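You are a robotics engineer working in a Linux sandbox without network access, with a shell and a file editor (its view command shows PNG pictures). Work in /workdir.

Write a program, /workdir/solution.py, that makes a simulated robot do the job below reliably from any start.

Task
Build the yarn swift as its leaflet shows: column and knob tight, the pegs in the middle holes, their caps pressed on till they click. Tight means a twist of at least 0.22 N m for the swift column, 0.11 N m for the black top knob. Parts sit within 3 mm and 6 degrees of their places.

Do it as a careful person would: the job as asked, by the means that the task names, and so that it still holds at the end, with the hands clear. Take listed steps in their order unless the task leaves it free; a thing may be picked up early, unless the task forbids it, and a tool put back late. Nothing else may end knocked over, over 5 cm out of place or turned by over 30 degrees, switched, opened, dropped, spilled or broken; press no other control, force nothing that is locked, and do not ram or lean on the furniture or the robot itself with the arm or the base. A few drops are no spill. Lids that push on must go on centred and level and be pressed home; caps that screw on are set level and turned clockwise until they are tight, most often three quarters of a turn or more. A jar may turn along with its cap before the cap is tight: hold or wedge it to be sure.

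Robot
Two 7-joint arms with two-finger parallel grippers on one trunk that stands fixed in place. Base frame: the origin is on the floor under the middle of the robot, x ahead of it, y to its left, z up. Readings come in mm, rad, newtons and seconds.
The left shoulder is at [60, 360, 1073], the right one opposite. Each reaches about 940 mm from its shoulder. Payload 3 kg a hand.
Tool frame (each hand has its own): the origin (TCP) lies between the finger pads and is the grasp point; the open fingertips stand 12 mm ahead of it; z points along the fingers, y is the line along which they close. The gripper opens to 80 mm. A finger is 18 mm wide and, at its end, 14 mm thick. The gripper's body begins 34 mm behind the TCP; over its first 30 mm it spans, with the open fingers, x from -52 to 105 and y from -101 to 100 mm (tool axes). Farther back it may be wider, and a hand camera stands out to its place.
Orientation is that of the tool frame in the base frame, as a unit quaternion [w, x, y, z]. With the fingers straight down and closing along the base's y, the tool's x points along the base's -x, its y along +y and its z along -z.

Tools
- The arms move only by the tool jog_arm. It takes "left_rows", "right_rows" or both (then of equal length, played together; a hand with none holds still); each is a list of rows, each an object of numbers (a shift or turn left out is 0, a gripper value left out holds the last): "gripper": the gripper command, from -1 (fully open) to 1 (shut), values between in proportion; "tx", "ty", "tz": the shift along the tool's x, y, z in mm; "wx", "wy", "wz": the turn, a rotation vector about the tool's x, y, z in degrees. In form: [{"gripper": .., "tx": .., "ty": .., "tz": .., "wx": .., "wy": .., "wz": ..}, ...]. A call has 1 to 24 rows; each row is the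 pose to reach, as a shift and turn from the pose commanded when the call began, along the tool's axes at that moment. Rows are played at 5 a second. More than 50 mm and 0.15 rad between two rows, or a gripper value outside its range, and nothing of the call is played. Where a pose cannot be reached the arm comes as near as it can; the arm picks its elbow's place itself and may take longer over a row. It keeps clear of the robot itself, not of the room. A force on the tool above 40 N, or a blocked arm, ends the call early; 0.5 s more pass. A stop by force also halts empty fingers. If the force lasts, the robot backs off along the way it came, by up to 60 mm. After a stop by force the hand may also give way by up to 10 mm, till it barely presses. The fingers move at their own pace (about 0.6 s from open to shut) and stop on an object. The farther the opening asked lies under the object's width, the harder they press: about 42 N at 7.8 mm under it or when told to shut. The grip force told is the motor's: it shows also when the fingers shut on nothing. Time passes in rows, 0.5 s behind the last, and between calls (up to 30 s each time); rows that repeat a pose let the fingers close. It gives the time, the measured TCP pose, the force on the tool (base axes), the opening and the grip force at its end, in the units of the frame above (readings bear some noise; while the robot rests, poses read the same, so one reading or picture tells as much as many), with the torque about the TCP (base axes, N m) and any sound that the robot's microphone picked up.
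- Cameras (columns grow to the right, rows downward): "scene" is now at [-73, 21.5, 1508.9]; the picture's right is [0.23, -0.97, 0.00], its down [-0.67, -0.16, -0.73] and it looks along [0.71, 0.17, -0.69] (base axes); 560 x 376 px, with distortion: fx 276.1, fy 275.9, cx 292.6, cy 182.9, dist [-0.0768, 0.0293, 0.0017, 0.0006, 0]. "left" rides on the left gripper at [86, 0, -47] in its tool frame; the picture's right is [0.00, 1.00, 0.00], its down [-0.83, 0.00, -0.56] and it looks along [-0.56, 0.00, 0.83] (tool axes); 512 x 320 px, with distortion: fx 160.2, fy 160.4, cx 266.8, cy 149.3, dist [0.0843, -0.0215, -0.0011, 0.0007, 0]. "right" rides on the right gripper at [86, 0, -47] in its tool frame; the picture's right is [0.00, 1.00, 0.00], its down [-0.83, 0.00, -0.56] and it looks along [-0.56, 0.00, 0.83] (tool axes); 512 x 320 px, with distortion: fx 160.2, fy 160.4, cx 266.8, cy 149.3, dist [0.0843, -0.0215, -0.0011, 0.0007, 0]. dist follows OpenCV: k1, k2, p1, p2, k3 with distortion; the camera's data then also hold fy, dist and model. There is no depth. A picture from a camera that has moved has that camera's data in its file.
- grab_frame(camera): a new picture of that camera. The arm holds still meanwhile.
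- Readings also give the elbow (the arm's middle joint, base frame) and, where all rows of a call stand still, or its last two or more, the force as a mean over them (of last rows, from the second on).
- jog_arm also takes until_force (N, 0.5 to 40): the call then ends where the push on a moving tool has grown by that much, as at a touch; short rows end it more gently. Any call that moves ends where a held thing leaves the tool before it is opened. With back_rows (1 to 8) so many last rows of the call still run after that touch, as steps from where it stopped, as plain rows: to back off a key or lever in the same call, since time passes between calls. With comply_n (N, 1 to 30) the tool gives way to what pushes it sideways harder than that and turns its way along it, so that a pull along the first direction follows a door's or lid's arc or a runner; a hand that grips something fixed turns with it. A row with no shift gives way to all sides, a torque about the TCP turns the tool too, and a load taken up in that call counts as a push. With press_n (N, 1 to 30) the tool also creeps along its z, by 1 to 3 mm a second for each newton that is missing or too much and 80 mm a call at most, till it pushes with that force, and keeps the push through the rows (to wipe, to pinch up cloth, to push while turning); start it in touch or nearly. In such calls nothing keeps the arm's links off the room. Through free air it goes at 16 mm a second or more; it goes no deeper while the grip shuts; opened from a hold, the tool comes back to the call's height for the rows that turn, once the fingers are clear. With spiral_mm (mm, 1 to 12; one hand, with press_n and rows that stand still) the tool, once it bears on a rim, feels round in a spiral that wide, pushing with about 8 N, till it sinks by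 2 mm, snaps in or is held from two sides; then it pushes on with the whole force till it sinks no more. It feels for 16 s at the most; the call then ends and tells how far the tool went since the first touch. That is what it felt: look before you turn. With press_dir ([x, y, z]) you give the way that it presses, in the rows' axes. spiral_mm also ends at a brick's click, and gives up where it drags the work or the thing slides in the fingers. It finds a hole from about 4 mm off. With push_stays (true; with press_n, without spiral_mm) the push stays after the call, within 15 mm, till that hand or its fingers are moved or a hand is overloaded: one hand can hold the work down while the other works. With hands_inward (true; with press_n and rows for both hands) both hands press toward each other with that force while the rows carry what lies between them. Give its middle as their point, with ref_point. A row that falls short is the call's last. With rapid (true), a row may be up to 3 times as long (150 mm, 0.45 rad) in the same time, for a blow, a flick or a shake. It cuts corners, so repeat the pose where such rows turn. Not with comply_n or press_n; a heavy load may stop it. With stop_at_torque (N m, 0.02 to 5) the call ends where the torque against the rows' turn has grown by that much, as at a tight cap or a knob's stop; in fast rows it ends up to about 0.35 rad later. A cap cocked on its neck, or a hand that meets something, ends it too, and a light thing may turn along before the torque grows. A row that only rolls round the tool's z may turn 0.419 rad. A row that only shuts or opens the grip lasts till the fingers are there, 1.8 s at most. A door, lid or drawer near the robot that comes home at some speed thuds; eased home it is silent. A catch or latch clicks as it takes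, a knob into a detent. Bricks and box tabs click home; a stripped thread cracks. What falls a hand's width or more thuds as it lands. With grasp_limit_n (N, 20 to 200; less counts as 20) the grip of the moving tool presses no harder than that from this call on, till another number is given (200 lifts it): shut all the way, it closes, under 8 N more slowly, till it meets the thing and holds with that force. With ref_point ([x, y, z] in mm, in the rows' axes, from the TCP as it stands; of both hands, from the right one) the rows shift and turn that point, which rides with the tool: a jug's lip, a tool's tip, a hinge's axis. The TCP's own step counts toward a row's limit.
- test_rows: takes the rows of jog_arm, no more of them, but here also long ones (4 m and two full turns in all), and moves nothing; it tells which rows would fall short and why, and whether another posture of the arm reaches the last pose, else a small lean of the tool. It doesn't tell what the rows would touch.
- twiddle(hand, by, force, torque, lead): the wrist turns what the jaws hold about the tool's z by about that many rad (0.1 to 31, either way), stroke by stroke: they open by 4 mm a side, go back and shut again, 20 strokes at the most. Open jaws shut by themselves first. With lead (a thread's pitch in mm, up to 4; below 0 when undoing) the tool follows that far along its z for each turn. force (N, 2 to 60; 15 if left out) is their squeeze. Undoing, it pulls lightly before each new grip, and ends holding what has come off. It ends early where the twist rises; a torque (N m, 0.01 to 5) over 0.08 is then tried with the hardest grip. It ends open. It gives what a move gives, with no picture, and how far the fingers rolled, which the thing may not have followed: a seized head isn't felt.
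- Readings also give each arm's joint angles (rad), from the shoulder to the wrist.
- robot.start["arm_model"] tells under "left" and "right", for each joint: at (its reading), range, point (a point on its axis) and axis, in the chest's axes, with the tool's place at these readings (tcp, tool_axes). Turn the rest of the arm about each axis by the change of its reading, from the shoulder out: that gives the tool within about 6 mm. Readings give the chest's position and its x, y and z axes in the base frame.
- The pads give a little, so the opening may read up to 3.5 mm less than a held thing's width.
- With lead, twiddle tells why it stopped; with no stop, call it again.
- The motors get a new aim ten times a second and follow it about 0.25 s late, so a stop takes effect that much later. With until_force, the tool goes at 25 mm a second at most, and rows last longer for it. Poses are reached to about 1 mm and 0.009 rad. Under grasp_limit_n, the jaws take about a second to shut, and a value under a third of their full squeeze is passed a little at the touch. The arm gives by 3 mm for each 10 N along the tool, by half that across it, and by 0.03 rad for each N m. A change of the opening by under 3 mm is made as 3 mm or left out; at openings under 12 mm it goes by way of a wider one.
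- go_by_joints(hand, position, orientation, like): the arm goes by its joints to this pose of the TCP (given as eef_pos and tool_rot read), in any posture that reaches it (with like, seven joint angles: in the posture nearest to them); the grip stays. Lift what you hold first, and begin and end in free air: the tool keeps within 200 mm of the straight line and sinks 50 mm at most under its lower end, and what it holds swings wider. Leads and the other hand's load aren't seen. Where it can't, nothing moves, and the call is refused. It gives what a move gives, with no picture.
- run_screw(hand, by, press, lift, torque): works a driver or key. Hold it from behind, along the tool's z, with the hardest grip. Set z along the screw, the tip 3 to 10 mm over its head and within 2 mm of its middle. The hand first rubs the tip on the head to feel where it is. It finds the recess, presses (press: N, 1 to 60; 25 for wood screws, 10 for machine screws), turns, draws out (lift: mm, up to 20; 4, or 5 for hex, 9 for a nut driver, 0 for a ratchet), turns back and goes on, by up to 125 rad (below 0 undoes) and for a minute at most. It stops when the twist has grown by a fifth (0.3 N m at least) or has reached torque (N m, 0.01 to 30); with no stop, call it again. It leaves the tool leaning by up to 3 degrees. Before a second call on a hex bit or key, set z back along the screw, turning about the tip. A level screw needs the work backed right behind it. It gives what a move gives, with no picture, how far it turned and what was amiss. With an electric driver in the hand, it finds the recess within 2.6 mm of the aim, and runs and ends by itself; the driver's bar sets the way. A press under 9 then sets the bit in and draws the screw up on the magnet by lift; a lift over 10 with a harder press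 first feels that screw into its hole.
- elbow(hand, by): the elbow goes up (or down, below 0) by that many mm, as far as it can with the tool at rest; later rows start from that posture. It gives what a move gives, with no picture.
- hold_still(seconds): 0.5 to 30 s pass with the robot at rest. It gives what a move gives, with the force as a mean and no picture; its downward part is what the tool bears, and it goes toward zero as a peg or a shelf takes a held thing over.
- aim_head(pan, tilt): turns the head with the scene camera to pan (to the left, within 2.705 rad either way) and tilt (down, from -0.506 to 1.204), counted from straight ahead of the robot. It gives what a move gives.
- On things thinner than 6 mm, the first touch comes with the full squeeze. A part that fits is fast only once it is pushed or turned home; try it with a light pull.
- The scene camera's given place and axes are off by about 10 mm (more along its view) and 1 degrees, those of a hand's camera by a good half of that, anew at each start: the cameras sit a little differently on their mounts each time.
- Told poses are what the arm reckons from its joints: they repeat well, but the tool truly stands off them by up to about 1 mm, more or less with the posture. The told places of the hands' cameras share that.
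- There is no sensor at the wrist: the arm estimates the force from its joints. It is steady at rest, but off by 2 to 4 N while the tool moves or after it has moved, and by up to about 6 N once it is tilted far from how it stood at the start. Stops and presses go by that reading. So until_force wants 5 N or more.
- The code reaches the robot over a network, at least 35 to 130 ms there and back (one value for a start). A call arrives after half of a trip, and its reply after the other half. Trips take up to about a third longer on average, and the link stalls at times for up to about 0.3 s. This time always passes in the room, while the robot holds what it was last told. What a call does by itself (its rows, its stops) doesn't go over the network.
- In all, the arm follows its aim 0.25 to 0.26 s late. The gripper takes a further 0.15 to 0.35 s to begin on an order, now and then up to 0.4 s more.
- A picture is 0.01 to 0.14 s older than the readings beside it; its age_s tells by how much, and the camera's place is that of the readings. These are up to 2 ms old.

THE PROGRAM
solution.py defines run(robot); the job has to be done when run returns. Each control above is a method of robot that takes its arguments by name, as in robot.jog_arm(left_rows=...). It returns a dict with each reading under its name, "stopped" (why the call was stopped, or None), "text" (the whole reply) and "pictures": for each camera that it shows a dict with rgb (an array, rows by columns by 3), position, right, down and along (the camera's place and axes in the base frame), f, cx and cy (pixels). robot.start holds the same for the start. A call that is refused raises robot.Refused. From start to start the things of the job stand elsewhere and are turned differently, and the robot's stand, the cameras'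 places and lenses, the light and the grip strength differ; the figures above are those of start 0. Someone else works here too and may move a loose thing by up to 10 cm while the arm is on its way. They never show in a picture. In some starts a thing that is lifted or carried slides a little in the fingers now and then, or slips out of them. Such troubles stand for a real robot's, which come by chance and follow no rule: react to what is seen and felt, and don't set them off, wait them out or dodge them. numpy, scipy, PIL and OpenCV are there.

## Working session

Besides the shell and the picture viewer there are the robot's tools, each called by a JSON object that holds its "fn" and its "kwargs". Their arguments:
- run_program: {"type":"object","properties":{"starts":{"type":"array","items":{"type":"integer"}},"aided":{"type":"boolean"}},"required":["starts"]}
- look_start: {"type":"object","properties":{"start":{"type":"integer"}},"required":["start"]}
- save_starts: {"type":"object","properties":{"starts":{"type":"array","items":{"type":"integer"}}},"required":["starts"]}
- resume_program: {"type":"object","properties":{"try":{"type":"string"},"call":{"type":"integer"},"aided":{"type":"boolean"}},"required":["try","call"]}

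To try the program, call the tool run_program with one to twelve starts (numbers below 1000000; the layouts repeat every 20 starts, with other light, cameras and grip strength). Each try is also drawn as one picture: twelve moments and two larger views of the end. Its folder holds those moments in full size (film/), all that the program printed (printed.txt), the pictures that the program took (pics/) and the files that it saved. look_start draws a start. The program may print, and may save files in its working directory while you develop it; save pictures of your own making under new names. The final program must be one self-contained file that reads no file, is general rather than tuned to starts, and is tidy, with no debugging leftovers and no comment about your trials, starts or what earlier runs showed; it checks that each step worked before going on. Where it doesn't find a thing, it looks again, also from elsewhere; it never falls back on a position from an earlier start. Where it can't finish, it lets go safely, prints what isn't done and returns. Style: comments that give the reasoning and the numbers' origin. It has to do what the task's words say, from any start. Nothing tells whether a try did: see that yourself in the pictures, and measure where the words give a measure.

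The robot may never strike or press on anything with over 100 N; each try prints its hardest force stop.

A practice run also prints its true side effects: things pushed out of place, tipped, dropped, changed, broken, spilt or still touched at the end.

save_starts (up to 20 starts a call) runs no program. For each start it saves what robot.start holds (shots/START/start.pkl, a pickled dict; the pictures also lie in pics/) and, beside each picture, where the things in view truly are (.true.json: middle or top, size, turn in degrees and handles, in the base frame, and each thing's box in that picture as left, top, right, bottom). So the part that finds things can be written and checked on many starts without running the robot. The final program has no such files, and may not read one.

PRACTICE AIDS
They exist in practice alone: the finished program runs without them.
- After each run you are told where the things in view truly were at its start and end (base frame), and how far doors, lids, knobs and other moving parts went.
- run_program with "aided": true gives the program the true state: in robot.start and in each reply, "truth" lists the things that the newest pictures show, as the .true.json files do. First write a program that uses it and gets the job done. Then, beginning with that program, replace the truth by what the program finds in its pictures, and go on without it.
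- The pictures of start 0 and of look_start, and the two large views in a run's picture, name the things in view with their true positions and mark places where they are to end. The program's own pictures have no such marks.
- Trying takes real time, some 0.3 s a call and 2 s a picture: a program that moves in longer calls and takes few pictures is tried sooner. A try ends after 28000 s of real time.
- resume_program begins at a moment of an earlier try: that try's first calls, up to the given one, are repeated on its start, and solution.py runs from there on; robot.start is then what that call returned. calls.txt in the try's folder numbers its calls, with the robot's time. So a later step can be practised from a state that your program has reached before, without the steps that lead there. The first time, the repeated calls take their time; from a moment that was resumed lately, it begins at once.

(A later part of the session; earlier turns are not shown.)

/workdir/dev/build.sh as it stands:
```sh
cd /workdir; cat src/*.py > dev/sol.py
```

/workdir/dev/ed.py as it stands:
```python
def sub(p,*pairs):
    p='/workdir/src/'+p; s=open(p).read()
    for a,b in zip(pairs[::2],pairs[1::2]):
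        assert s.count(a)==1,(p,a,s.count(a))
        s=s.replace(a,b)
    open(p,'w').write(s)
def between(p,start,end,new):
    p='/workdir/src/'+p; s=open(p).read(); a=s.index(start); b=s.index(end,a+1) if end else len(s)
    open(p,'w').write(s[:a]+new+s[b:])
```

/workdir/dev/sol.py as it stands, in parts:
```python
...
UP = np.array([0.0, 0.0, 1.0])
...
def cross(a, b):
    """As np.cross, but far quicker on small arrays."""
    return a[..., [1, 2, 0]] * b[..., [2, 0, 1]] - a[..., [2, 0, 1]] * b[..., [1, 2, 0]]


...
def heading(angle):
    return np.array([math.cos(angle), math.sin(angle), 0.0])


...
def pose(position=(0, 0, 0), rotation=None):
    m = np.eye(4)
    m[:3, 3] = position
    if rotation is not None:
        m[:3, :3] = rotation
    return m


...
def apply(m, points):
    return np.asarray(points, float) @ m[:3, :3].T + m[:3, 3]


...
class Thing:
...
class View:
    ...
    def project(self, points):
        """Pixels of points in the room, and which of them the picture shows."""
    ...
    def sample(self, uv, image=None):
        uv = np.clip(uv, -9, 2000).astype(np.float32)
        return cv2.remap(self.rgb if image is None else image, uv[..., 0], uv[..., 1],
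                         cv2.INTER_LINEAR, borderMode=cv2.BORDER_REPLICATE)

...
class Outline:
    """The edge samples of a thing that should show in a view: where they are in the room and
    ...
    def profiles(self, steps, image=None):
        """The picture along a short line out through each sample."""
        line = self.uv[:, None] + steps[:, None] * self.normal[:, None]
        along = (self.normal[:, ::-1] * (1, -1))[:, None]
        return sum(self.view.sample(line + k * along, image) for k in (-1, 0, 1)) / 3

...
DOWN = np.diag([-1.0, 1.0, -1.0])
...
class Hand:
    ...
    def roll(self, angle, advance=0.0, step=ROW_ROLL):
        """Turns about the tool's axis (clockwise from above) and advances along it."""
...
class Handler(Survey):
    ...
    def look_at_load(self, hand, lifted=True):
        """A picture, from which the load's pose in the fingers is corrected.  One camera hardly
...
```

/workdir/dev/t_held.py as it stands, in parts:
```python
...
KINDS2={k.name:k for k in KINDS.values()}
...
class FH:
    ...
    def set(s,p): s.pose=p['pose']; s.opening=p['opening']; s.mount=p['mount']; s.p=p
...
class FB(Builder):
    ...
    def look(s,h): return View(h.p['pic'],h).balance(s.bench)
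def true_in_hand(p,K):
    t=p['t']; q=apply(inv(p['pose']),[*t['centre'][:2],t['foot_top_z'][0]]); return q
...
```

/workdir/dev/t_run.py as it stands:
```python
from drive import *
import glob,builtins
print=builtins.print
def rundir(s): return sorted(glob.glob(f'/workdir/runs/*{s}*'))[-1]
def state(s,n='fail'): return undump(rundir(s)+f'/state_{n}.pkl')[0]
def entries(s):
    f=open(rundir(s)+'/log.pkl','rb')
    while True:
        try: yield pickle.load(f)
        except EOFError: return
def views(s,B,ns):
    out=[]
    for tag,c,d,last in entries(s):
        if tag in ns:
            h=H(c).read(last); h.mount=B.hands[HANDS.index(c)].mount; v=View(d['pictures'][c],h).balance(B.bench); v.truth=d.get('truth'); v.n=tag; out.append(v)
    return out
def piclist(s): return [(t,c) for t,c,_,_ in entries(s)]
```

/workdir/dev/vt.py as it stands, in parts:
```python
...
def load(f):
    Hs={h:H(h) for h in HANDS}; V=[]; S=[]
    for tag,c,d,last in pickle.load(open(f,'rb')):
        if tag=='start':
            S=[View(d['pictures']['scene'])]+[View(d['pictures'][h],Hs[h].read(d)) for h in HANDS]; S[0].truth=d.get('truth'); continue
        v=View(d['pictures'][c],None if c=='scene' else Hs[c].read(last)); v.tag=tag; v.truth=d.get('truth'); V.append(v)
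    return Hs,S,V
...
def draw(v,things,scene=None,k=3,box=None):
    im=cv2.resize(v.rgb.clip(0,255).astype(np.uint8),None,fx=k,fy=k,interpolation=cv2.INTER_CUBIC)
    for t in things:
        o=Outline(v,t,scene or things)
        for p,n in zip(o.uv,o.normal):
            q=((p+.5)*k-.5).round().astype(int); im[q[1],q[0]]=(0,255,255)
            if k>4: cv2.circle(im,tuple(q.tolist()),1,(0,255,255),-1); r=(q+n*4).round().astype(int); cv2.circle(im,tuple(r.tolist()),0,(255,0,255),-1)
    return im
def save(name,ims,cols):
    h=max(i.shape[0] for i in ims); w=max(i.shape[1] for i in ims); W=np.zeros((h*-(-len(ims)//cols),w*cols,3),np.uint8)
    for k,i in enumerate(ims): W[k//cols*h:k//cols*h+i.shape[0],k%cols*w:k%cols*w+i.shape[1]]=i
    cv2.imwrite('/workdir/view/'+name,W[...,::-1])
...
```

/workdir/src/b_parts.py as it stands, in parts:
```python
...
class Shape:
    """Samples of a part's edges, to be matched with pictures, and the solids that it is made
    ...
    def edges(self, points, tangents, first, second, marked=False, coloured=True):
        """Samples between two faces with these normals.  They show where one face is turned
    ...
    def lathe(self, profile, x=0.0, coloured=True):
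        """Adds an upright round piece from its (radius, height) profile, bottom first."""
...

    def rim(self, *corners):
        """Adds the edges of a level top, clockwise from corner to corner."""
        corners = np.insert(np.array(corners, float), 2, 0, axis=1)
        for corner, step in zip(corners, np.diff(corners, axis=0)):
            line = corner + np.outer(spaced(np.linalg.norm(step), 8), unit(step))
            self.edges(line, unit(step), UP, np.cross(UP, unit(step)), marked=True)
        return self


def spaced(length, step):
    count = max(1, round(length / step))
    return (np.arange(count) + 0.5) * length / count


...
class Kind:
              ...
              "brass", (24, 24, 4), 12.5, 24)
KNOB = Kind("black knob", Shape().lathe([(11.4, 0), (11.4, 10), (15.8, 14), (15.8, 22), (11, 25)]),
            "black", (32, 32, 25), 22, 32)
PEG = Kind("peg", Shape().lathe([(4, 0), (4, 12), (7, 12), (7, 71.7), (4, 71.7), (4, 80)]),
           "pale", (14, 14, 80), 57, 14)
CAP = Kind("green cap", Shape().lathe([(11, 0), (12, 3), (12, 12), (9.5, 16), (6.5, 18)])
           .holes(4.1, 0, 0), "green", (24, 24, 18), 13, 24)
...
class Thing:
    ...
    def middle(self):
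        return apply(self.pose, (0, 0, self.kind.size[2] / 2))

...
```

View /workdir/view/pg.png

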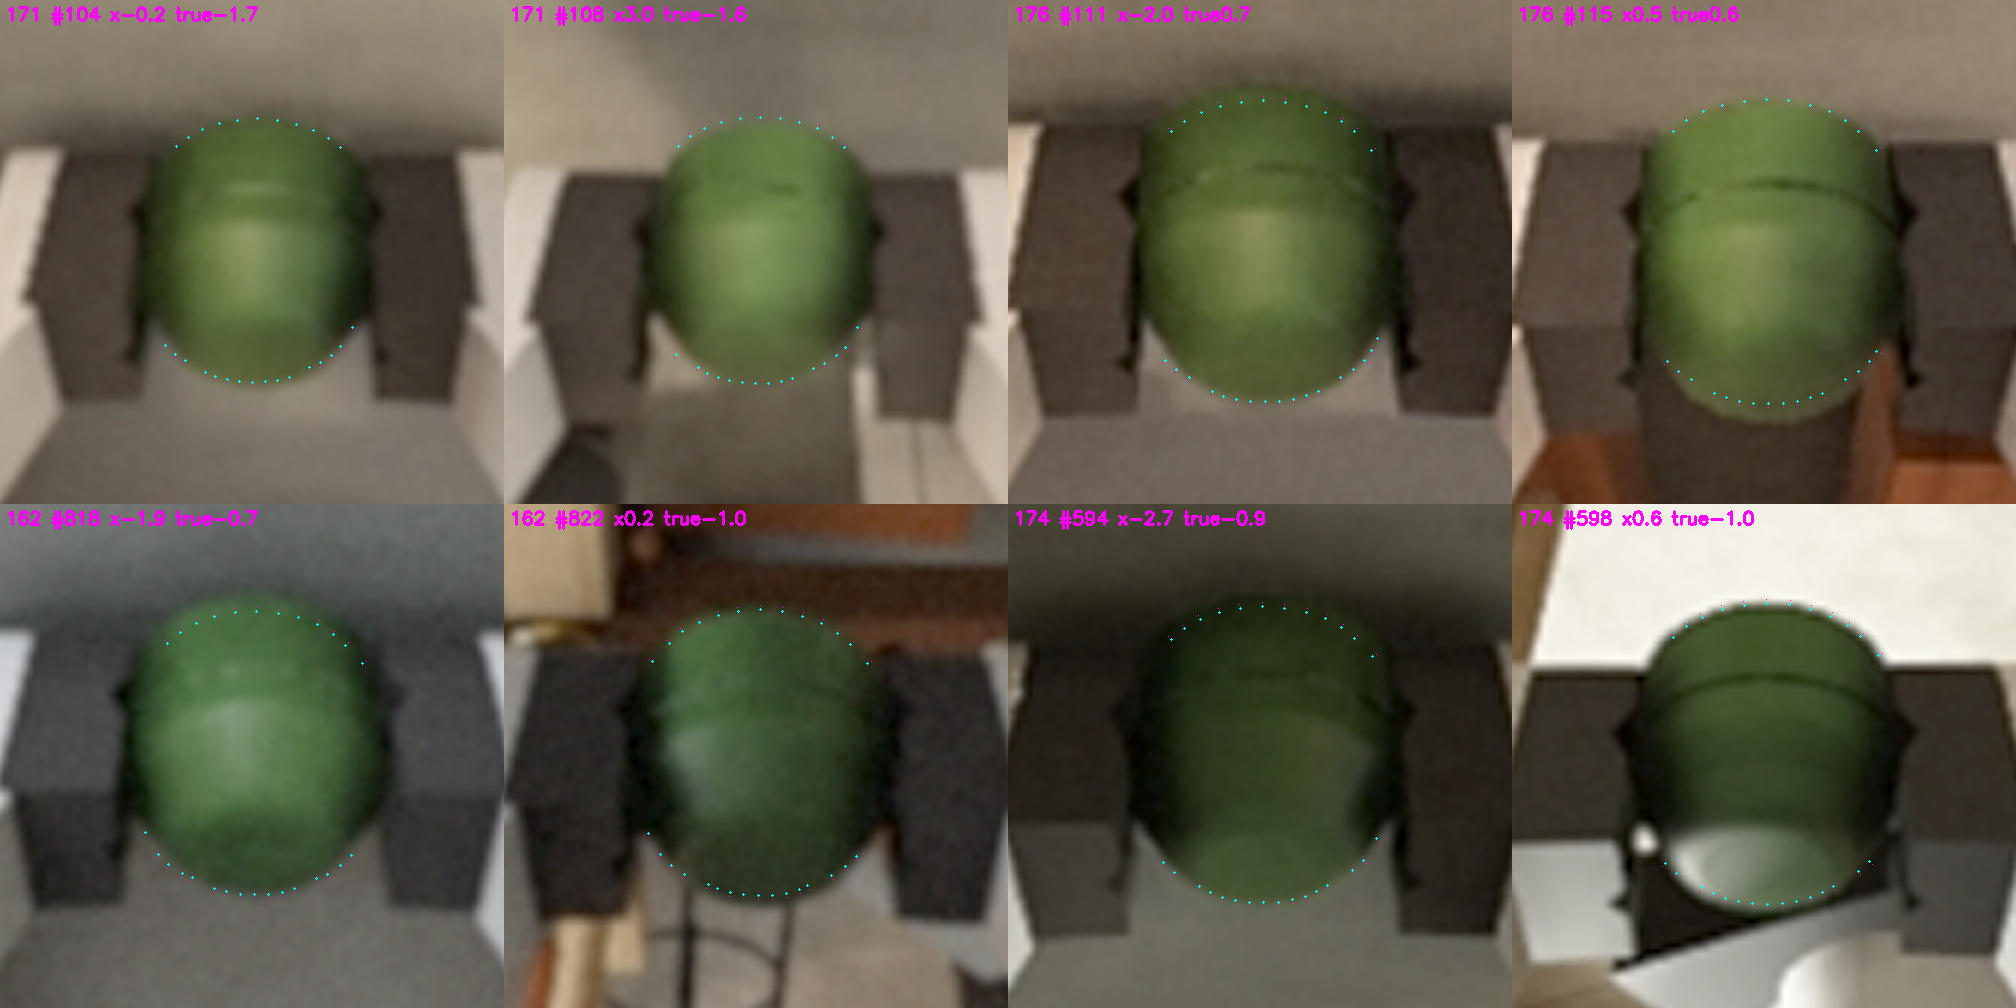

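```bash
cd /workdir/dev; cat > t_h4.py <<'E'
from t_held import *
for kn in sys.argv[1:]:
  K=KN[kn]; R=collections.defaultdict(list)
  for i,o in enumerate(D):
    if KINDS2[o['kind']] is not K: continue
    B=FB(i); h=FH(o['pics'][0])
    for j,p in enumerate(o['pics'][:3]):
        h.set(p); q=true_in_hand(p,K); q[1]=0; h.load=Thing(K,pose(q,DOWN)); v=B.look(h)
        ol=Outline(v,v.load[0],[])
        steps=np.arange(-5,5.01,.25); pr=ol.profiles(steps); ch=np.linalg.norm(pr[:,4:]-pr[:,:-4],axis=2); ch/=ch.max(1,keepdims=True)+5
        off=steps[2:-2][ch.argmax(1)]; loc=apply(inv(v.load[0].pose),ol.points); sc=v.lens[0]/np.linalg.norm(ol.points-v.camera[:3,3],axis=1)
        for l,of,s,n,m in zip(loc,off,sc,ol.normal,ol.marked):
            key=(j>0,'side',round(l[2]/10)*10,0) if abs(n[0])>.9 else (j>0,'up' if n[1]<0 else 'down',round(l[2]),round(np.hypot(*l[:2])))
            if abs(n[0])>.9 or abs(n[1])>.8: R[key].append(of/s)
  print(kn)
  for k in sorted(R):
    if len(R[k])>20: print('  ',k,len(R[k]),np.percentile(R[k],[25,50,75]).round(2))
E
OMP_NUM_THREADS=1 python3 t_h4.py green skein black brass white swift
```

```text
green
   (False, 'down', 16, 9) 75 [0.   0.34 0.74]
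   (False, 'down', 17, 8) 92 [0.33 0.81 1.17]
   (False, 'down', 18, 6) 428 [0.46 0.93 1.38]
   (False, 'up', 1, 11) 432 [0.3  0.94 2.51]
   (True, 'down', 16, 9) 128 [-0.16  0.33  0.77]
   (True, 'down', 17, 8) 158 [0.16 0.64 1.21]
   (True, 'down', 18, 6) 730 [0.   0.63 1.3 ]
   (True, 'side', 10, 0) 25 [0.   0.29 1.2 ]
   (True, 'up', 1, 11) 738 [0.27 0.6  1.01]
skein
   (False, 'down', 72, 7) 198 [0.33 1.38 1.9 ]
   (False, 'down', 80, 4) 361 [-1.09 -0.16  0.72]
   (False, 'side', 0, 0) 242 [-2.44 -0.39  2.56]
   (False, 'side', 10, 0) 225 [-0.67  0.19  0.63]
   (False, 'side', 20, 0) 312 [0.   0.35 0.6 ]
   (False, 'side', 30, 0) 312 [-0.18  0.19  0.57]
   (False, 'side', 40, 0) 92 [-0.17  0.32  0.54]
   (False, 'side', 70, 0) 134 [-0.25  0.47  1.04]
   (False, 'side', 80, 0) 215 [-0.89 -0.14  0.46]
   (False, 'up', 1, 3) 273 [-3.34 -1.67  0.67]
   (False, 'up', 12, 7) 293 [-0.82 -0.21  0.  ]
   (True, 'down', 72, 7) 383 [0.67 1.46 2.04]
   (True, 'down', 80, 4) 718 [-0.46  0.14  0.9 ]
   (True, 'side', 0, 0) 488 [-0.61  0.    0.45]
   (True, 'side', 10, 0) 449 [0.   0.39 0.9 ]
   (True, 'side', 20, 0) 624 [0.   0.41 0.94]
   (True, 'side', 30, 0) 624 [0.   0.36 0.72]
   (True, 'side', 40, 0) 235 [0.   0.35 0.62]
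   (True, 'side', 50, 0) 32 [-0.38  0.    0.59]
   (True, 'side', 70, 0) 250 [-0.16  0.57  1.05]
   (True, 'side', 80, 0) 435 [-0.5   0.    0.75]
   (True, 'up', 1, 3) 549 [-0.4  0.   0.6]
   (True, 'up', 12, 7) 581 [0.18 0.76 3.34]
black
   (False, 'down', 22, 16) 31 [0.67 0.88 1.31]
   (False, 'down', 25, 11) 132 [1.04 1.26 1.82]
   (False, 'side', 0, 0) 96 [0.16 0.37 0.83]
   (False, 'side', 10, 0) 21 [0.   0.47 0.52]
   (False, 'up', 1, 11) 142 [0.   0.32 0.64]
   (False, 'up', 13, 15) 30 [0.14 0.45 0.76]
   (False, 'up', 14, 16) 67 [-0.44  0.    1.39]
   (True, 'down', 22, 16) 48 [0.87 1.13 1.5 ]
   (True, 'down', 25, 11) 210 [1.26 1.67 2.13]
   (True, 'side', 0, 0) 156 [0.34 0.7  0.9 ]
   (True, 'side', 10, 0) 27 [0.49 0.52 0.79]
   (True, 'up', 1, 11) 230 [-0.17  0.    0.48]
   (True, 'up', 13, 15) 46 [-0.15  0.42  2.46]
   (True, 'up', 14, 16) 113 [-0.43  0.14  2.11]
brass
   (False, 'down', 4, 5) 75 [-0.15  0.28  0.45]
   (False, 'down', 4, 12) 227 [-0.51  0.    0.34]
   (False, 'side', 0, 0) 50 [-0.25 -0.08  0.3 ]
   (False, 'up', 1, 11) 224 [-2.35 -2.02 -1.36]
   (False, 'up', 4, 5) 75 [-0.59 -0.18  0.07]
   (True, 'down', 4, 5) 105 [-0.15  0.33  1.94]
   (True, 'down', 4, 12) 318 [-0.35  0.17  0.51]
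   (True, 'side', 0, 0) 70 [-0.34  0.    0.92]
   (True, 'up', 1, 11) 314 [-1.99 -0.92 -0.13]
   (True, 'up', 4, 5) 105 [-0.66 -0.15  2.58]
white
   (False, 'down', 6, 5) 36 [-0.16  0.16  0.33]
   (False, 'down', 6, 16) 122 [-0.19  0.17  0.39]
   (False, 'side', 10, 0) 24 [-0.37 -0.08  0.35]
   (False, 'up', 1, 15) 107 [-1.31  0.    0.29]
   (False, 'up', 6, 5) 36 [-0.35 -0.08  0.16]
   (True, 'down', 6, 5) 66 [-0.15  0.15  0.49]
   (True, 'down', 6, 16) 224 [-0.17  0.34  0.73]
   (True, 'side', 10, 0) 44 [-0.22  0.    0.32]
   (True, 'up', 1, 15) 196 [-0.14  0.16  0.41]
   (True, 'up', 6, 5) 66 [-0.44  0.26  2.24]
swift
   (False, 'down', 71, 5) 99 [-1.63  0.    0.71]
   (False, 'down', 80, 3) 198 [-1.08 -0.13  0.91]
   (False, 'side', 0, 0) 144 [-0.42  0.    0.41]
   (False, 'side', 10, 0) 269 [-0.2   0.2   0.63]
   (False, 'side', 20, 0) 56 [0.61 0.99 1.46]
   (False, 'side', 40, 0) 82 [-0.36 -0.17  0.16]
   (False, 'side', 70, 0) 99 [-0.92 -0.4   0.84]
   (False, 'side', 80, 0) 120 [-1.74 -0.65 -0.11]
   (False, 'up', 1, 16) 147 [-0.4   0.    0.37]
   (True, 'down', 71, 5) 188 [-1.72  0.    1.02]
   (True, 'down', 80, 3) 381 [-0.73  0.16  1.21]
   (True, 'side', 0, 0) 277 [-0.21  0.2   0.42]
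   (True, 'side', 10, 0) 511 [0.   0.22 0.73]
   (True, 'side', 20, 0) 102 [0.74 1.   1.24]
   (True, 'side', 40, 0) 176 [-0.19  0.    0.34]
   (True, 'side', 70, 0) 191 [-0.45  0.42  1.29]
   (True, 'side', 80, 0) 232 [-0.78  0.    0.5 ]
   (True, 'up', 1, 16) 280 [-0.22  0.    0.36]
```

```bash
cd /workdir/dev; python3 - <<'E'
from ed import *
sub('b_parts.py',
'''    def rim(self, *corners):''','''    def creases(self, *circles):
        """Adds round edges (radius, height) between a side and a top, which are lit unlike."""
        out = np.array([heading(a) for a in np.arange(24) * math.pi / 12])
        for radius, height in circles:
            self.edges(radius * out + height * UP, np.cross(UP, out), UP, out, marked=True)
        return self

    def rim(self, *corners):''',
'''KNOB = Kind("black knob", Shape().lathe([(11.4, 0), (11.4, 10), (15.8, 14), (15.8, 22), (11, 25)]),''',
'''KNOB = Kind("black knob", Shape().lathe([(11.6, 0), (11.6, 10), (16, 14), (16, 23), (14.5, 25)]),''',
'''PEG = Kind("peg", Shape().lathe([(4, 0), (4, 12), (7, 12), (7, 71.7), (4, 71.7), (4, 80)]),
           "pale", (14, 14, 80), 57, 14)''',
'''PEG = Kind("peg", Shape().lathe([(4, 0), (4, 11.7), (7.1, 11.7), (7.1, 72), (4, 72), (4, 80)])
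           .creases((7, 72)), "pale", (14, 14, 80), 57, 14)''',
'''[(11, 0), (12, 3), (12, 12), (9.5, 16), (6.5, 18)]''','''[(12, 0), (12, 12), (10.2, 16), (7.9, 18)]''')
E
./build.sh; sed -i "s/key=(j>0,'side'/key=(j>0,'crease',n[1]<0,round(l[2])) if m else (j>0,'side'/" t_h4.py; OMP_NUM_THREADS=1 python3 t_h4.py green skein black | grep -v side; OMP_NUM_THREADS=1 python3 t_held.py green skein black
```

```text
green
   (False, 'down', 18, 8) 505 [-0.49  0.    0.47]
   (False, 'up', 1, 11) 432 [-0.31  0.68  2.06]
   (True, 'down', 18, 8) 863 [-0.9  -0.31  0.39]
   (True, 'up', 1, 11) 738 [-0.48 -0.15  0.3 ]
skein
   (False, 'crease', np.False_, 72) 123 [-0.39  0.27  0.75]
   (False, 'crease', np.True_, 72) 255 [-1.26 -0.92 -0.26]
   (False, 'down', 72, 7) 209 [0.31 1.   1.52]
   (False, 'down', 80, 4) 361 [-1.09 -0.16  0.72]
   (False, 'up', 1, 3) 273 [-3.34 -1.67  0.67]
   (False, 'up', 12, 7) 291 [-0.99 -0.56 -0.19]
   (True, 'crease', np.False_, 72) 244 [-0.16  0.33  0.91]
   (True, 'crease', np.True_, 72) 500 [-1.31 -0.79 -0.13]
   (True, 'down', 72, 7) 403 [0.3  1.04 1.64]
   (True, 'down', 80, 4) 718 [-0.46  0.14  0.9 ]
   (True, 'up', 1, 3) 549 [-0.4  0.   0.6]
   (True, 'up', 12, 7) 579 [-0.17  0.66  3.33]
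black
   (False, 'down', 25, 14) 173 [-1.24 -1.03 -0.51]
   (False, 'up', 1, 11) 142 [-0.15  0.17  0.5 ]
   (False, 'up', 13, 15) 30 [0.   0.3  0.61]
   (False, 'up', 14, 16) 67 [-0.59  0.    1.41]
   (True, 'down', 25, 14) 280 [-0.94 -0.55  0.  ]
   (True, 'up', 1, 11) 230 [-0.34 -0.15  0.32]
   (True, 'up', 13, 15) 46 [-0.27  0.28  2.12]
   (True, 'up', 14, 16) 113 [-0.58  0.    1.82]
175 peg #633 s0.0 ex0.1 ez-0.1 | #637 s0.4 ex-0.3 ez-0.6 | #639 s0.8 ex0.5 ez-1.0 | #646 s0.1 ex-1.0 ez2.3 | #648 s0.3 ex-1.1 ez2.1 | #655 s0.4 ex-0.8 ez2.1 | #657 s0.1 ex-0.5 ez2.4
178 peg #666 s0.0 ex-0.9 ez-0.0 | #670 s25.2 ex-2.8 ez4.0 | #672 s25.8 ex-2.1 ez3.3 | #679 s25.4 ex-2.1 ez3.7 | #681 s25.5 ex-2.2 ez3.6
green cap 88 x -0.5 0.65 1.9 y 0.49 z [-1.4 -0.4  0.4  1.   2. ]
black knob 26 x 0.42 0.71 1.5 y 0.42 z [-1.2 -0.8 -0.1  0.6  0.7]
peg 92 x -0.15 0.85 2.8 y 0.63 z [-1.  -0.8 -0.1  2.3  4. ]
```

```bash
cd /workdir/dev; python3 - <<'E'
from ed import *
sub('b_parts.py','(16, 23), (14.5, 25)','(16, 23), (13.3, 25)','(7.9, 18)','(7.5, 18)',
'[(4, 0), (4, 11.7), (7.1, 11.7), (7.1, 72), (4, 72), (4, 80)]','[(4, 0), (4, 11.8), (7.1, 11.8), (7.1, 73), (4, 73), (4, 80)]','.creases((7, 72))','.creases((7, 72.8))')
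E
./build.sh; OMP_NUM_THREADS=1 python3 t_h4.py skein | grep -v side; OMP_NUM_THREADS=1 python3 t_held.py green skein black; cat > t_h5.py <<'E'
from t_held import *
from t_h3f import crop
ims=[]
for i,o in enumerate(D):
    K=KINDS2[o['kind']]; B=FB(i); p=o['pics'][0]; h=FH(p)
    if '%s#%d'%(o['run'][-3:],p['n']) not in sys.argv[1:]: continue
    zt=p['pose'][2,3]-(751 if K is PEG else 745); h.load=Thing(K,pose((0,0,zt),DOWN)); z0=true_in_hand(p,K)[2]
    for j,p in enumerate(o['pics'][:3]):
        h.set(p); v=B.look_at_load(h,lifted=j>0); q=true_in_hand(p,K); e=h.load.pose[:3,3]-q
        ims.append(crop(v,'#%d s%.0f ex%.1f ez%.1f'%(p['n'],q[2]-z0,e[0],e[2])))
save('pg.png',ims[:12],6)
E
cat > t_h3f.py <<'E'
from t_run import *
def crop(v,txt):
    K=v.load[0].kind
    k=6 if K is CAP else 5; im=draw(v,v.load,k=k); u,w=v.project(v.load[0].middle[None])[0][0]
    a,b=(42,42) if K is CAP else (32,75)
    if K is PEG: w+=15
    im=im[int(max(w-b,0)*k):int((w+b)*k),int((u-a)*k):int((u+a)*k)].copy(); im=(255*(im/255.)**.8).astype(np.uint8); cv2.putText(im,txt,(5,20),0,0.6,(255,0,255),2); return im
E
OMP_NUM_THREADS=1 python3 t_h5.py '178#666' '171#523' '171#563' '175#633'
```

```text
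skein
   (False, 'crease', np.False_, 73) 128 [-1.48 -0.75 -0.15]
   (False, 'crease', np.True_, 73) 252 [-0.14  0.15  0.91]
   (False, 'down', 73, 7) 210 [-1.   -0.28  0.3 ]
   (False, 'down', 80, 4) 361 [-1.09 -0.16  0.72]
   (False, 'up', 1, 3) 273 [-3.34 -1.67  0.67]
   (False, 'up', 12, 7) 292 [-0.95 -0.46 -0.19]
   (True, 'crease', np.False_, 73) 233 [-1.23 -0.67  0.  ]
   (True, 'crease', np.True_, 73) 486 [-0.27  0.27  0.92]
   (True, 'down', 73, 7) 402 [-0.88 -0.15  0.53]
   (True, 'down', 80, 4) 718 [-0.46  0.14  0.9 ]
   (True, 'up', 1, 3) 549 [-0.4  0.   0.6]
   (True, 'up', 12, 7) 580 [0.   0.62 3.33]
178 peg #666 s0.0 ex-1.0 ez0.0 | #670 s25.2 ex-2.7 ez3.6 | #672 s25.8 ex-1.9 ez2.9 | #679 s25.4 ex-1.8 ez3.3 | #681 s25.5 ex-1.9 ez3.2
green cap 88 x -0.62 0.62 1.9 y 0.47 z [-1.3 -0.5  0.4  1.   2. ]
black knob 26 x 0.17 0.64 1.5 y 0.44 z [-1.1 -1.  -0.3  0.5  0.7]
peg 92 x -0.15 0.79 2.7 y 0.62 z [-0.8 -0.6  0.   0.8  3.6]
```

View /workdir/view/pg.png

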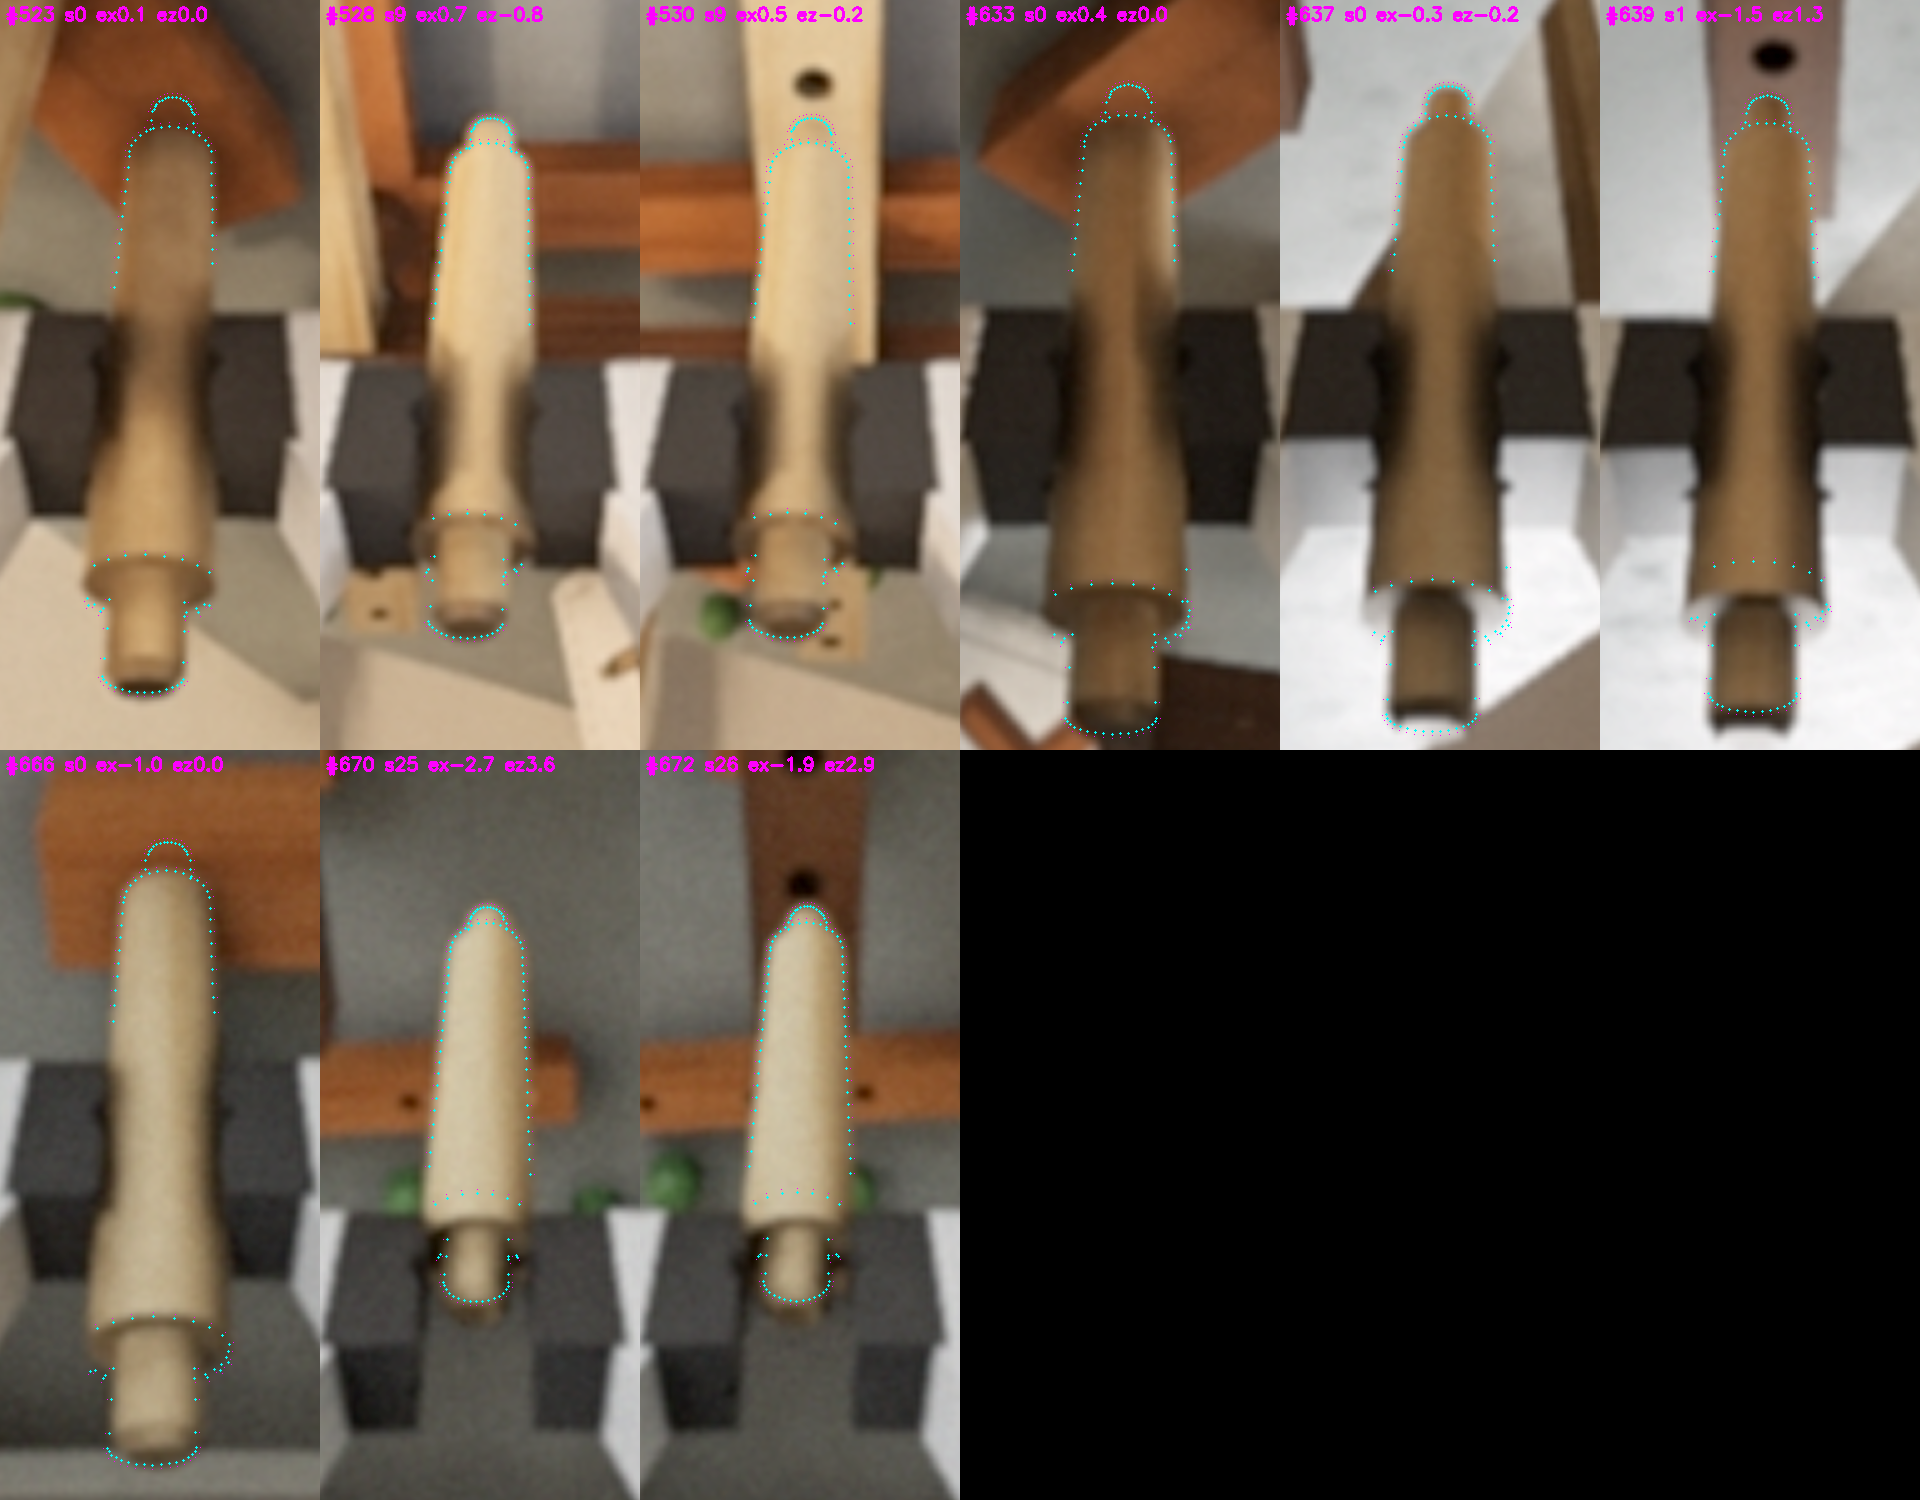

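```bash
cd /workdir/dev; python3 - <<'E'
from ed import *
between('b_parts.py','PEG = Kind(','CAP = Kind(','''PEG = Kind("peg", Shape().lathe([(4, 0), (4, 11.8), (7.1, 11.8), (7.1, 72.8), (4, 72.8), (4, 79),
                                 (3, 80)]).creases((7, 72.6), (3.8, 78.6)),
           "pale", (14, 14, 80), 57, 14)
''')
sub('b_parts.py','''        out = np.array([heading(a) for a in np.arange(24) * math.pi / 12])
        for radius, height in circles:
''','''        for radius, height in circles:
            out = np.array([heading(a) for a in spaced(math.tau, 0.7 / radius)])
''')
E
./build.sh; OMP_NUM_THREADS=1 python3 t_h4.py skein | grep -v side | grep True,; OMP_NUM_THREADS=1 python3 t_held.py skein;  OMP_NUM_THREADS=1 python3 t_h5.py '178#666' '171#523' '171#564' '175#633'
```

```text
   (True, 'crease', np.False_, 73) 677 [-0.91 -0.32  0.3 ]
   (True, 'crease', np.False_, 79) 749 [0.   1.22 2.04]
   (True, 'crease', np.True_, 73) 1350 [-0.54  0.    0.66]
   (True, 'crease', np.True_, 79) 751 [-1.64 -0.93 -0.14]
   (True, 'down', 73, 7) 402 [-0.59  0.15  0.72]
   (True, 'down', 80, 3) 733 [0.28 0.94 1.59]
   (True, 'up', 1, 3) 549 [-0.4  0.   0.6]
   (True, 'up', 12, 7) 580 [0.   0.62 3.33]
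171 peg #523 s0.0 ex-0.2 ez0.1 | #528 s9.3 ex-1.8 ez2.1 | #530 s8.7 ex-3.4 ez11.4
176 peg #562 s0.0 ex-1.2 ez0.0 | #566 s0.3 ex-1.3 ez-0.3 | #568 s0.8 ex-1.0 ez2.3
178 peg #666 s0.0 ex-0.8 ez0.1 | #670 s25.2 ex-2.4 ez3.0 | #672 s25.8 ex-1.6 ez2.4 | #679 s25.4 ex-1.4 ez2.7 | #681 s25.5 ex-1.5 ez2.6
peg 92 x -0.23 0.84 3.4 y 0.63 z [-1.2 -0.6  0.1  2.3 11.4]
```

View /workdir/view/pg.png

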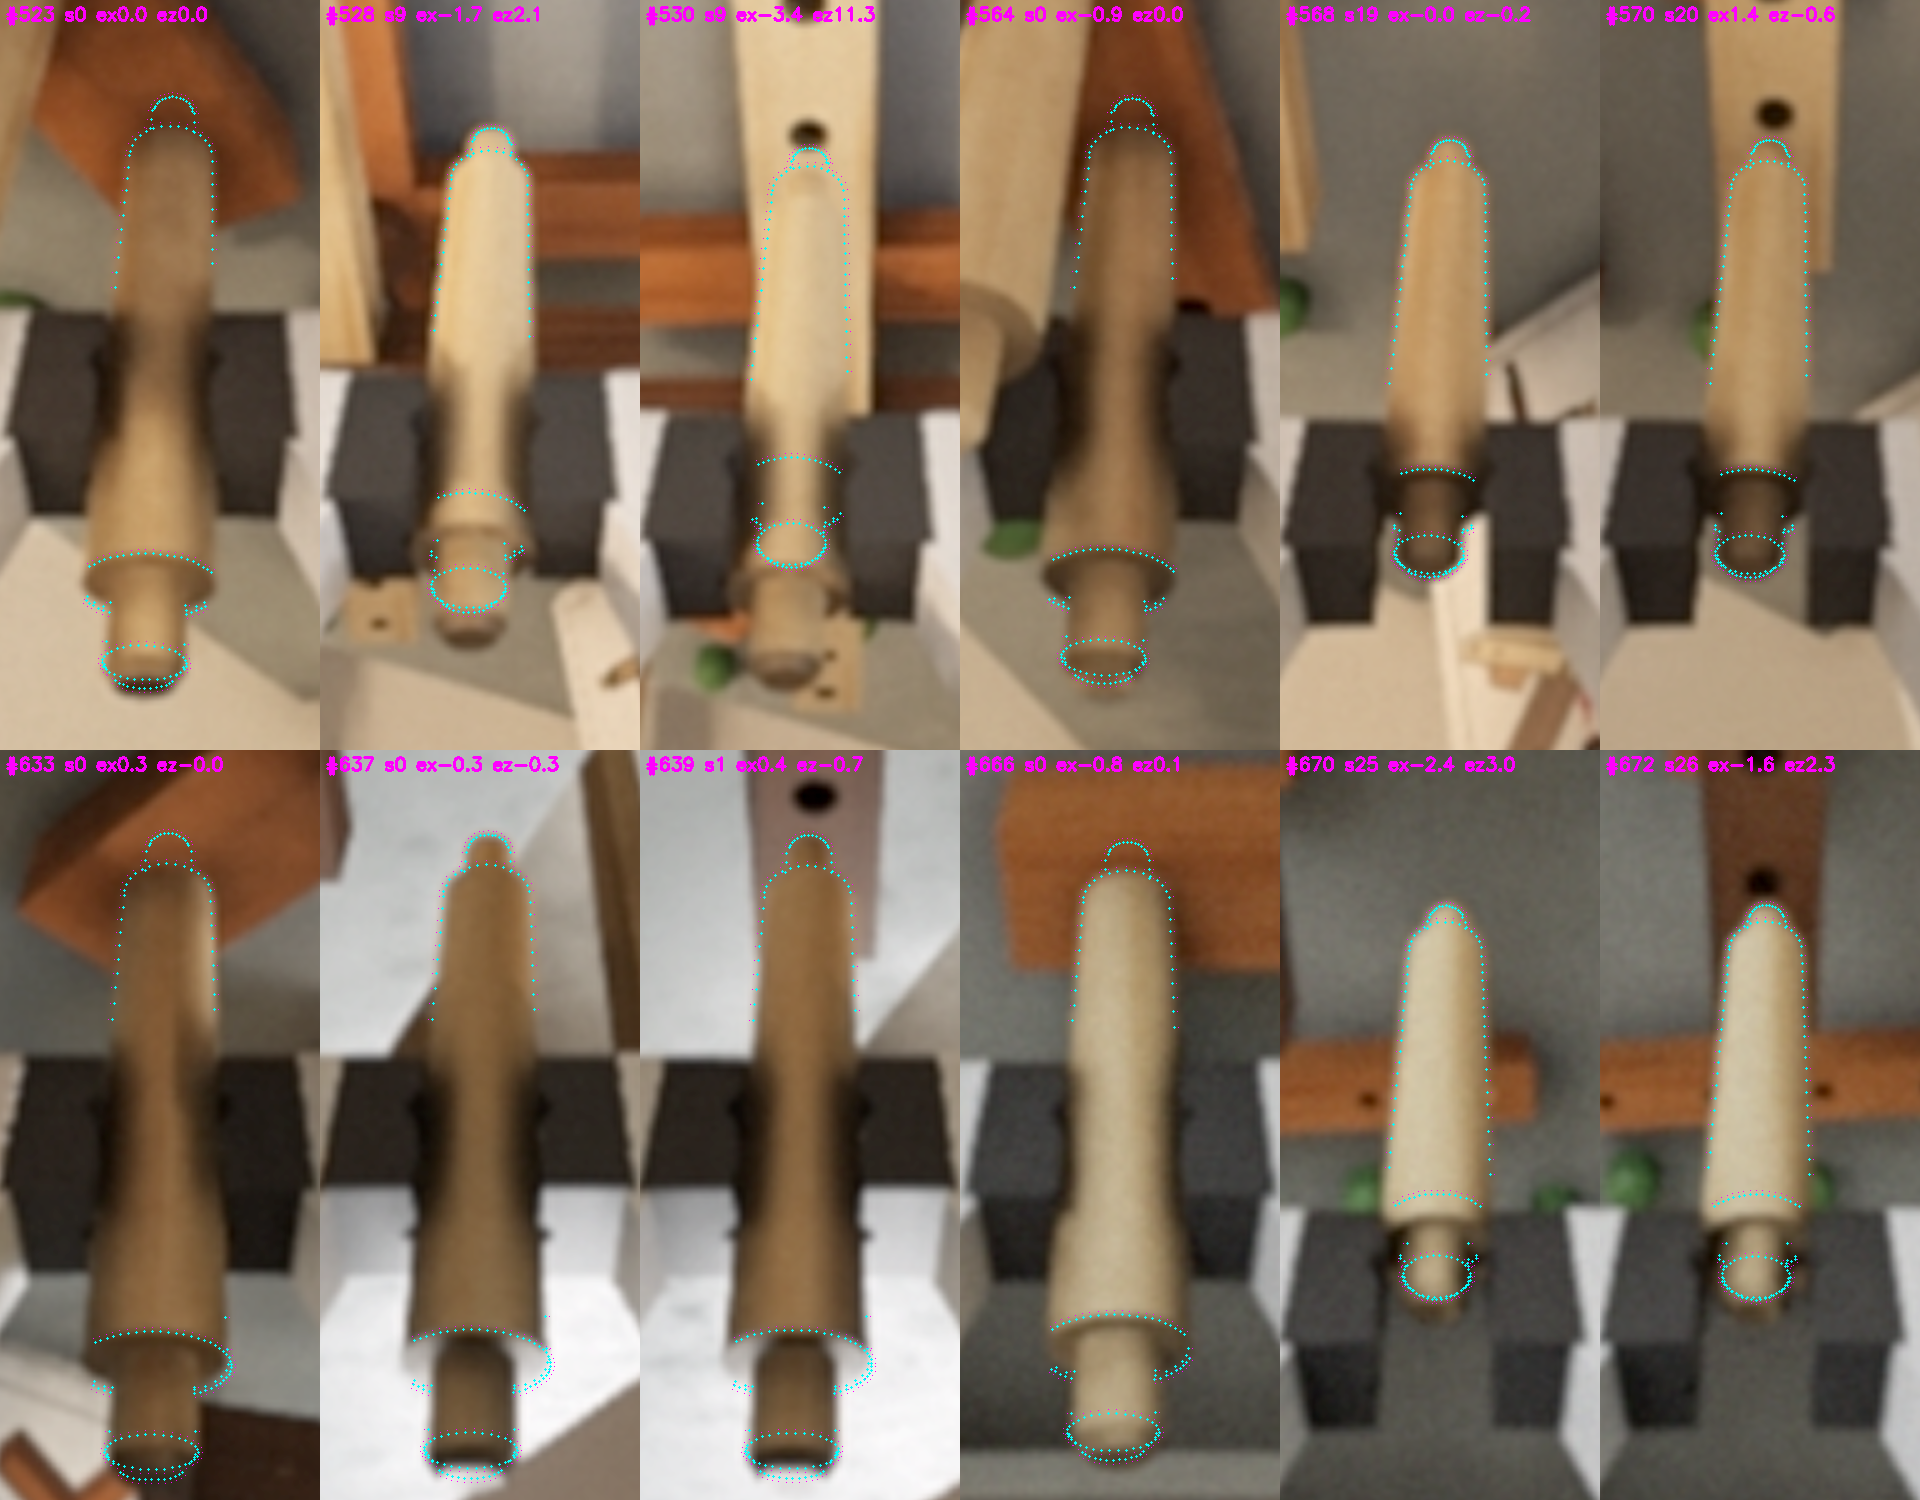

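```bash
cd /workdir/dev; cat > t_h6.py <<'E'
from t_held import *
rows=[];info=[]
for i,o in enumerate(D):
    K=KINDS2[o['kind']]
    if K is not PEG: continue
    B=FB(i); h=FH(o['pics'][0])
    for j,p in enumerate(o['pics']):
        h.set(p); q=true_in_hand(p,K); q[1]=0; h.load=Thing(K,pose(q,DOWN)); v=B.look(h)
        zs=np.arange(35,90,.25); a=np.linspace(-.6,.6,9)
        pts=np.stack(np.broadcast_arrays(-7*np.cos(a),7*np.sin(a),zs[:,None]),-1)
        uv,ok=v.project(apply(v.load[0].pose,pts)); pr=np.log(v.sample(uv)+10).mean(1)
        g=np.linalg.norm(pr[4:]-pr[:-4],axis=1); z=zs[2:-2]; rows.append(g)
        near=np.abs(z-72.5)<2.5; k=np.flatnonzero(near)[g[near].argmax()]
        info.append((g[k],g[z<z[k]-2].max(),z[k],o['run'][-3:],p['n'],j))
I=np.array([x[:3] for x in info]); print('crease',np.percentile(I[:,0],[0,2,10,50]),'body',np.percentile(I[:,1],[50,90,98,100]),'z',np.percentile(I[:,2],[0,5,50,95,100]))
print('ratio',[(round(x[0],2),round(x[1],2),*x[3:]) for x in sorted(info,key=lambda x:x[0]/x[1])[:8]])
im=(np.clip(np.array(rows)/0.5,0,1)*255).astype(np.uint8); cv2.imwrite('/workdir/view/pg.png',cv2.resize(im,None,fx=4,fy=4,interpolation=0))
E
OMP_NUM_THREADS=1 python3 t_h6.py
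```

```text
crease [0.4  0.44 0.6  1.02] body [0.11 0.24 0.36 0.51] z [71.5  71.75 72.75 73.5  74.5 ]
ratio [(np.float32(0.85), np.float32(0.51), '168', 639, 0), (np.float32(0.45), np.float32(0.25), '172', 557, 0), (np.float32(0.4), np.float32(0.19), '172', 642, 1), (np.float32(0.42), np.float32(0.18), '171', 528, 1), (np.float32(0.86), np.float32(0.36), '168', 618, 0), (np.float32(1.08), np.float32(0.43), '168', 676, 0), (np.float32(0.44), np.float32(0.17), '171', 530, 2), (np.float32(1.15), np.float32(0.36), '179', 605, 2)]
```

View /workdir/view/pg.png

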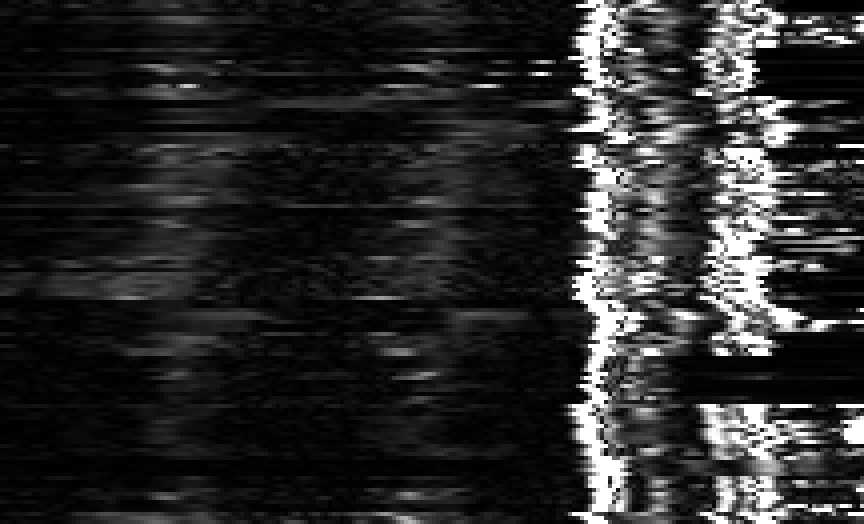

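```bash
cd /workdir/dev; cat > t_h6.py <<'E'
from t_held import *
P=[]
for i,o in enumerate(D):
    K=KINDS2[o['kind']]
    if K is not PEG: continue
    B=FB(i); h=FH(o['pics'][0])
    for j,p in enumerate(o['pics']):
        h.set(p); q=true_in_hand(p,K); q[1]=0; h.load=Thing(K,pose(q,DOWN)); v=B.look(h)
        zs=np.arange(35,90,.25); a=np.linspace(-1,1,21)
        pts=np.stack(np.broadcast_arrays(-7*np.cos(a),7*np.sin(a),zs[:,None]),-1)
        uv,ok=v.project(apply(v.load[0].pose,pts)); P.append((v.sample(uv),o['run'][-3:],p['n'],j))
for c0 in (10,40):
 for w in (6,8,10):
  for span in (3,4,6):
   for mode in ('mean','med','sharp'):
    I=[]
    for im,*tag in P:
        pr=np.log(im[:,10-w:11+w]+c0).mean(-1); d=pr[span:]-pr[:-span]; z=zs[span:]-span/8
        g=np.abs(np.median(d,1) if mode=='med' else d.mean(1))
        if mode=='sharp': g=g-np.roll(g,8)
        near=np.abs(z-72.5)<2.5; k=np.flatnonzero(near)[g[near].argmax()]; I.append((g[k],g[8:][z[8:]<z[k]-2].max(),tag[2]))
    I=np.array(I); L=I[:,2]>0
    print(c0,w,span,mode,'crease',np.sort(I[:,0])[:3],'body',np.sort(I[:,1])[-3:],'lifted',np.sort(I[L,1])[-2:],'sep %.2f'%(I[:,0].min()/I[L,1].max()))
E
OMP_NUM_THREADS=1 python3 t_h6.py | sort -k1,1 -t'p' -k2 | awk '{print $NF, $0}' | sort -r | head -14 | cut -c6-
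```

```text
10 6 4 med crease [0.28 0.29 0.29] body [0.16 0.25 0.32] lifted [0.12 0.13] sep 2.17
40 6 3 med crease [0.15 0.16 0.17] body [0.11 0.13 0.14] lifted [0.07 0.07] sep 2.08
40 6 4 med crease [0.18 0.19 0.2 ] body [0.13 0.2  0.2 ] lifted [0.08 0.09] sep 2.02
10 6 3 med crease [0.23 0.23 0.25] body [0.13 0.16 0.23] lifted [0.09 0.12] sep 1.94
10 6 6 med crease [0.33 0.34 0.35] body [0.19 0.25 0.42] lifted [0.16 0.18] sep 1.84
40 6 6 med crease [0.22 0.25 0.27] body [0.13 0.2  0.26] lifted [0.11 0.13] sep 1.71
10 6 3 mean crease [0.2 0.2 0.2] body [0.18 0.2  0.24] lifted [0.16 0.16] sep 1.23
10 6 4 mean crease [0.24 0.25 0.26] body [0.21 0.25 0.29] lifted [0.19 0.2 ] sep 1.17
10 6 3 sharp crease [0.16 0.17 0.19] body [0.16 0.19 0.2 ] lifted [0.14 0.14] sep 1.16
10 6 4 sharp crease [0.2  0.21 0.22] body [0.18 0.23 0.24] lifted [0.16 0.18] sep 1.14
10 6 6 mean crease [0.29 0.31 0.31] body [0.26 0.32 0.33] lifted [0.24 0.26] sep 1.13
40 6 3 sharp crease [0.11 0.11 0.12] body [0.12 0.12 0.14] lifted [0.1 0.1] sep 1.10
10 6 6 sharp crease [0.24 0.24 0.27] body [0.22 0.22 0.32] lifted [0.19 0.22] sep 1.10
40 6 6 sharp crease [0.15 0.16 0.17] body [0.15 0.16 0.21] lifted [0.15 0.15] sep 0.99
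```

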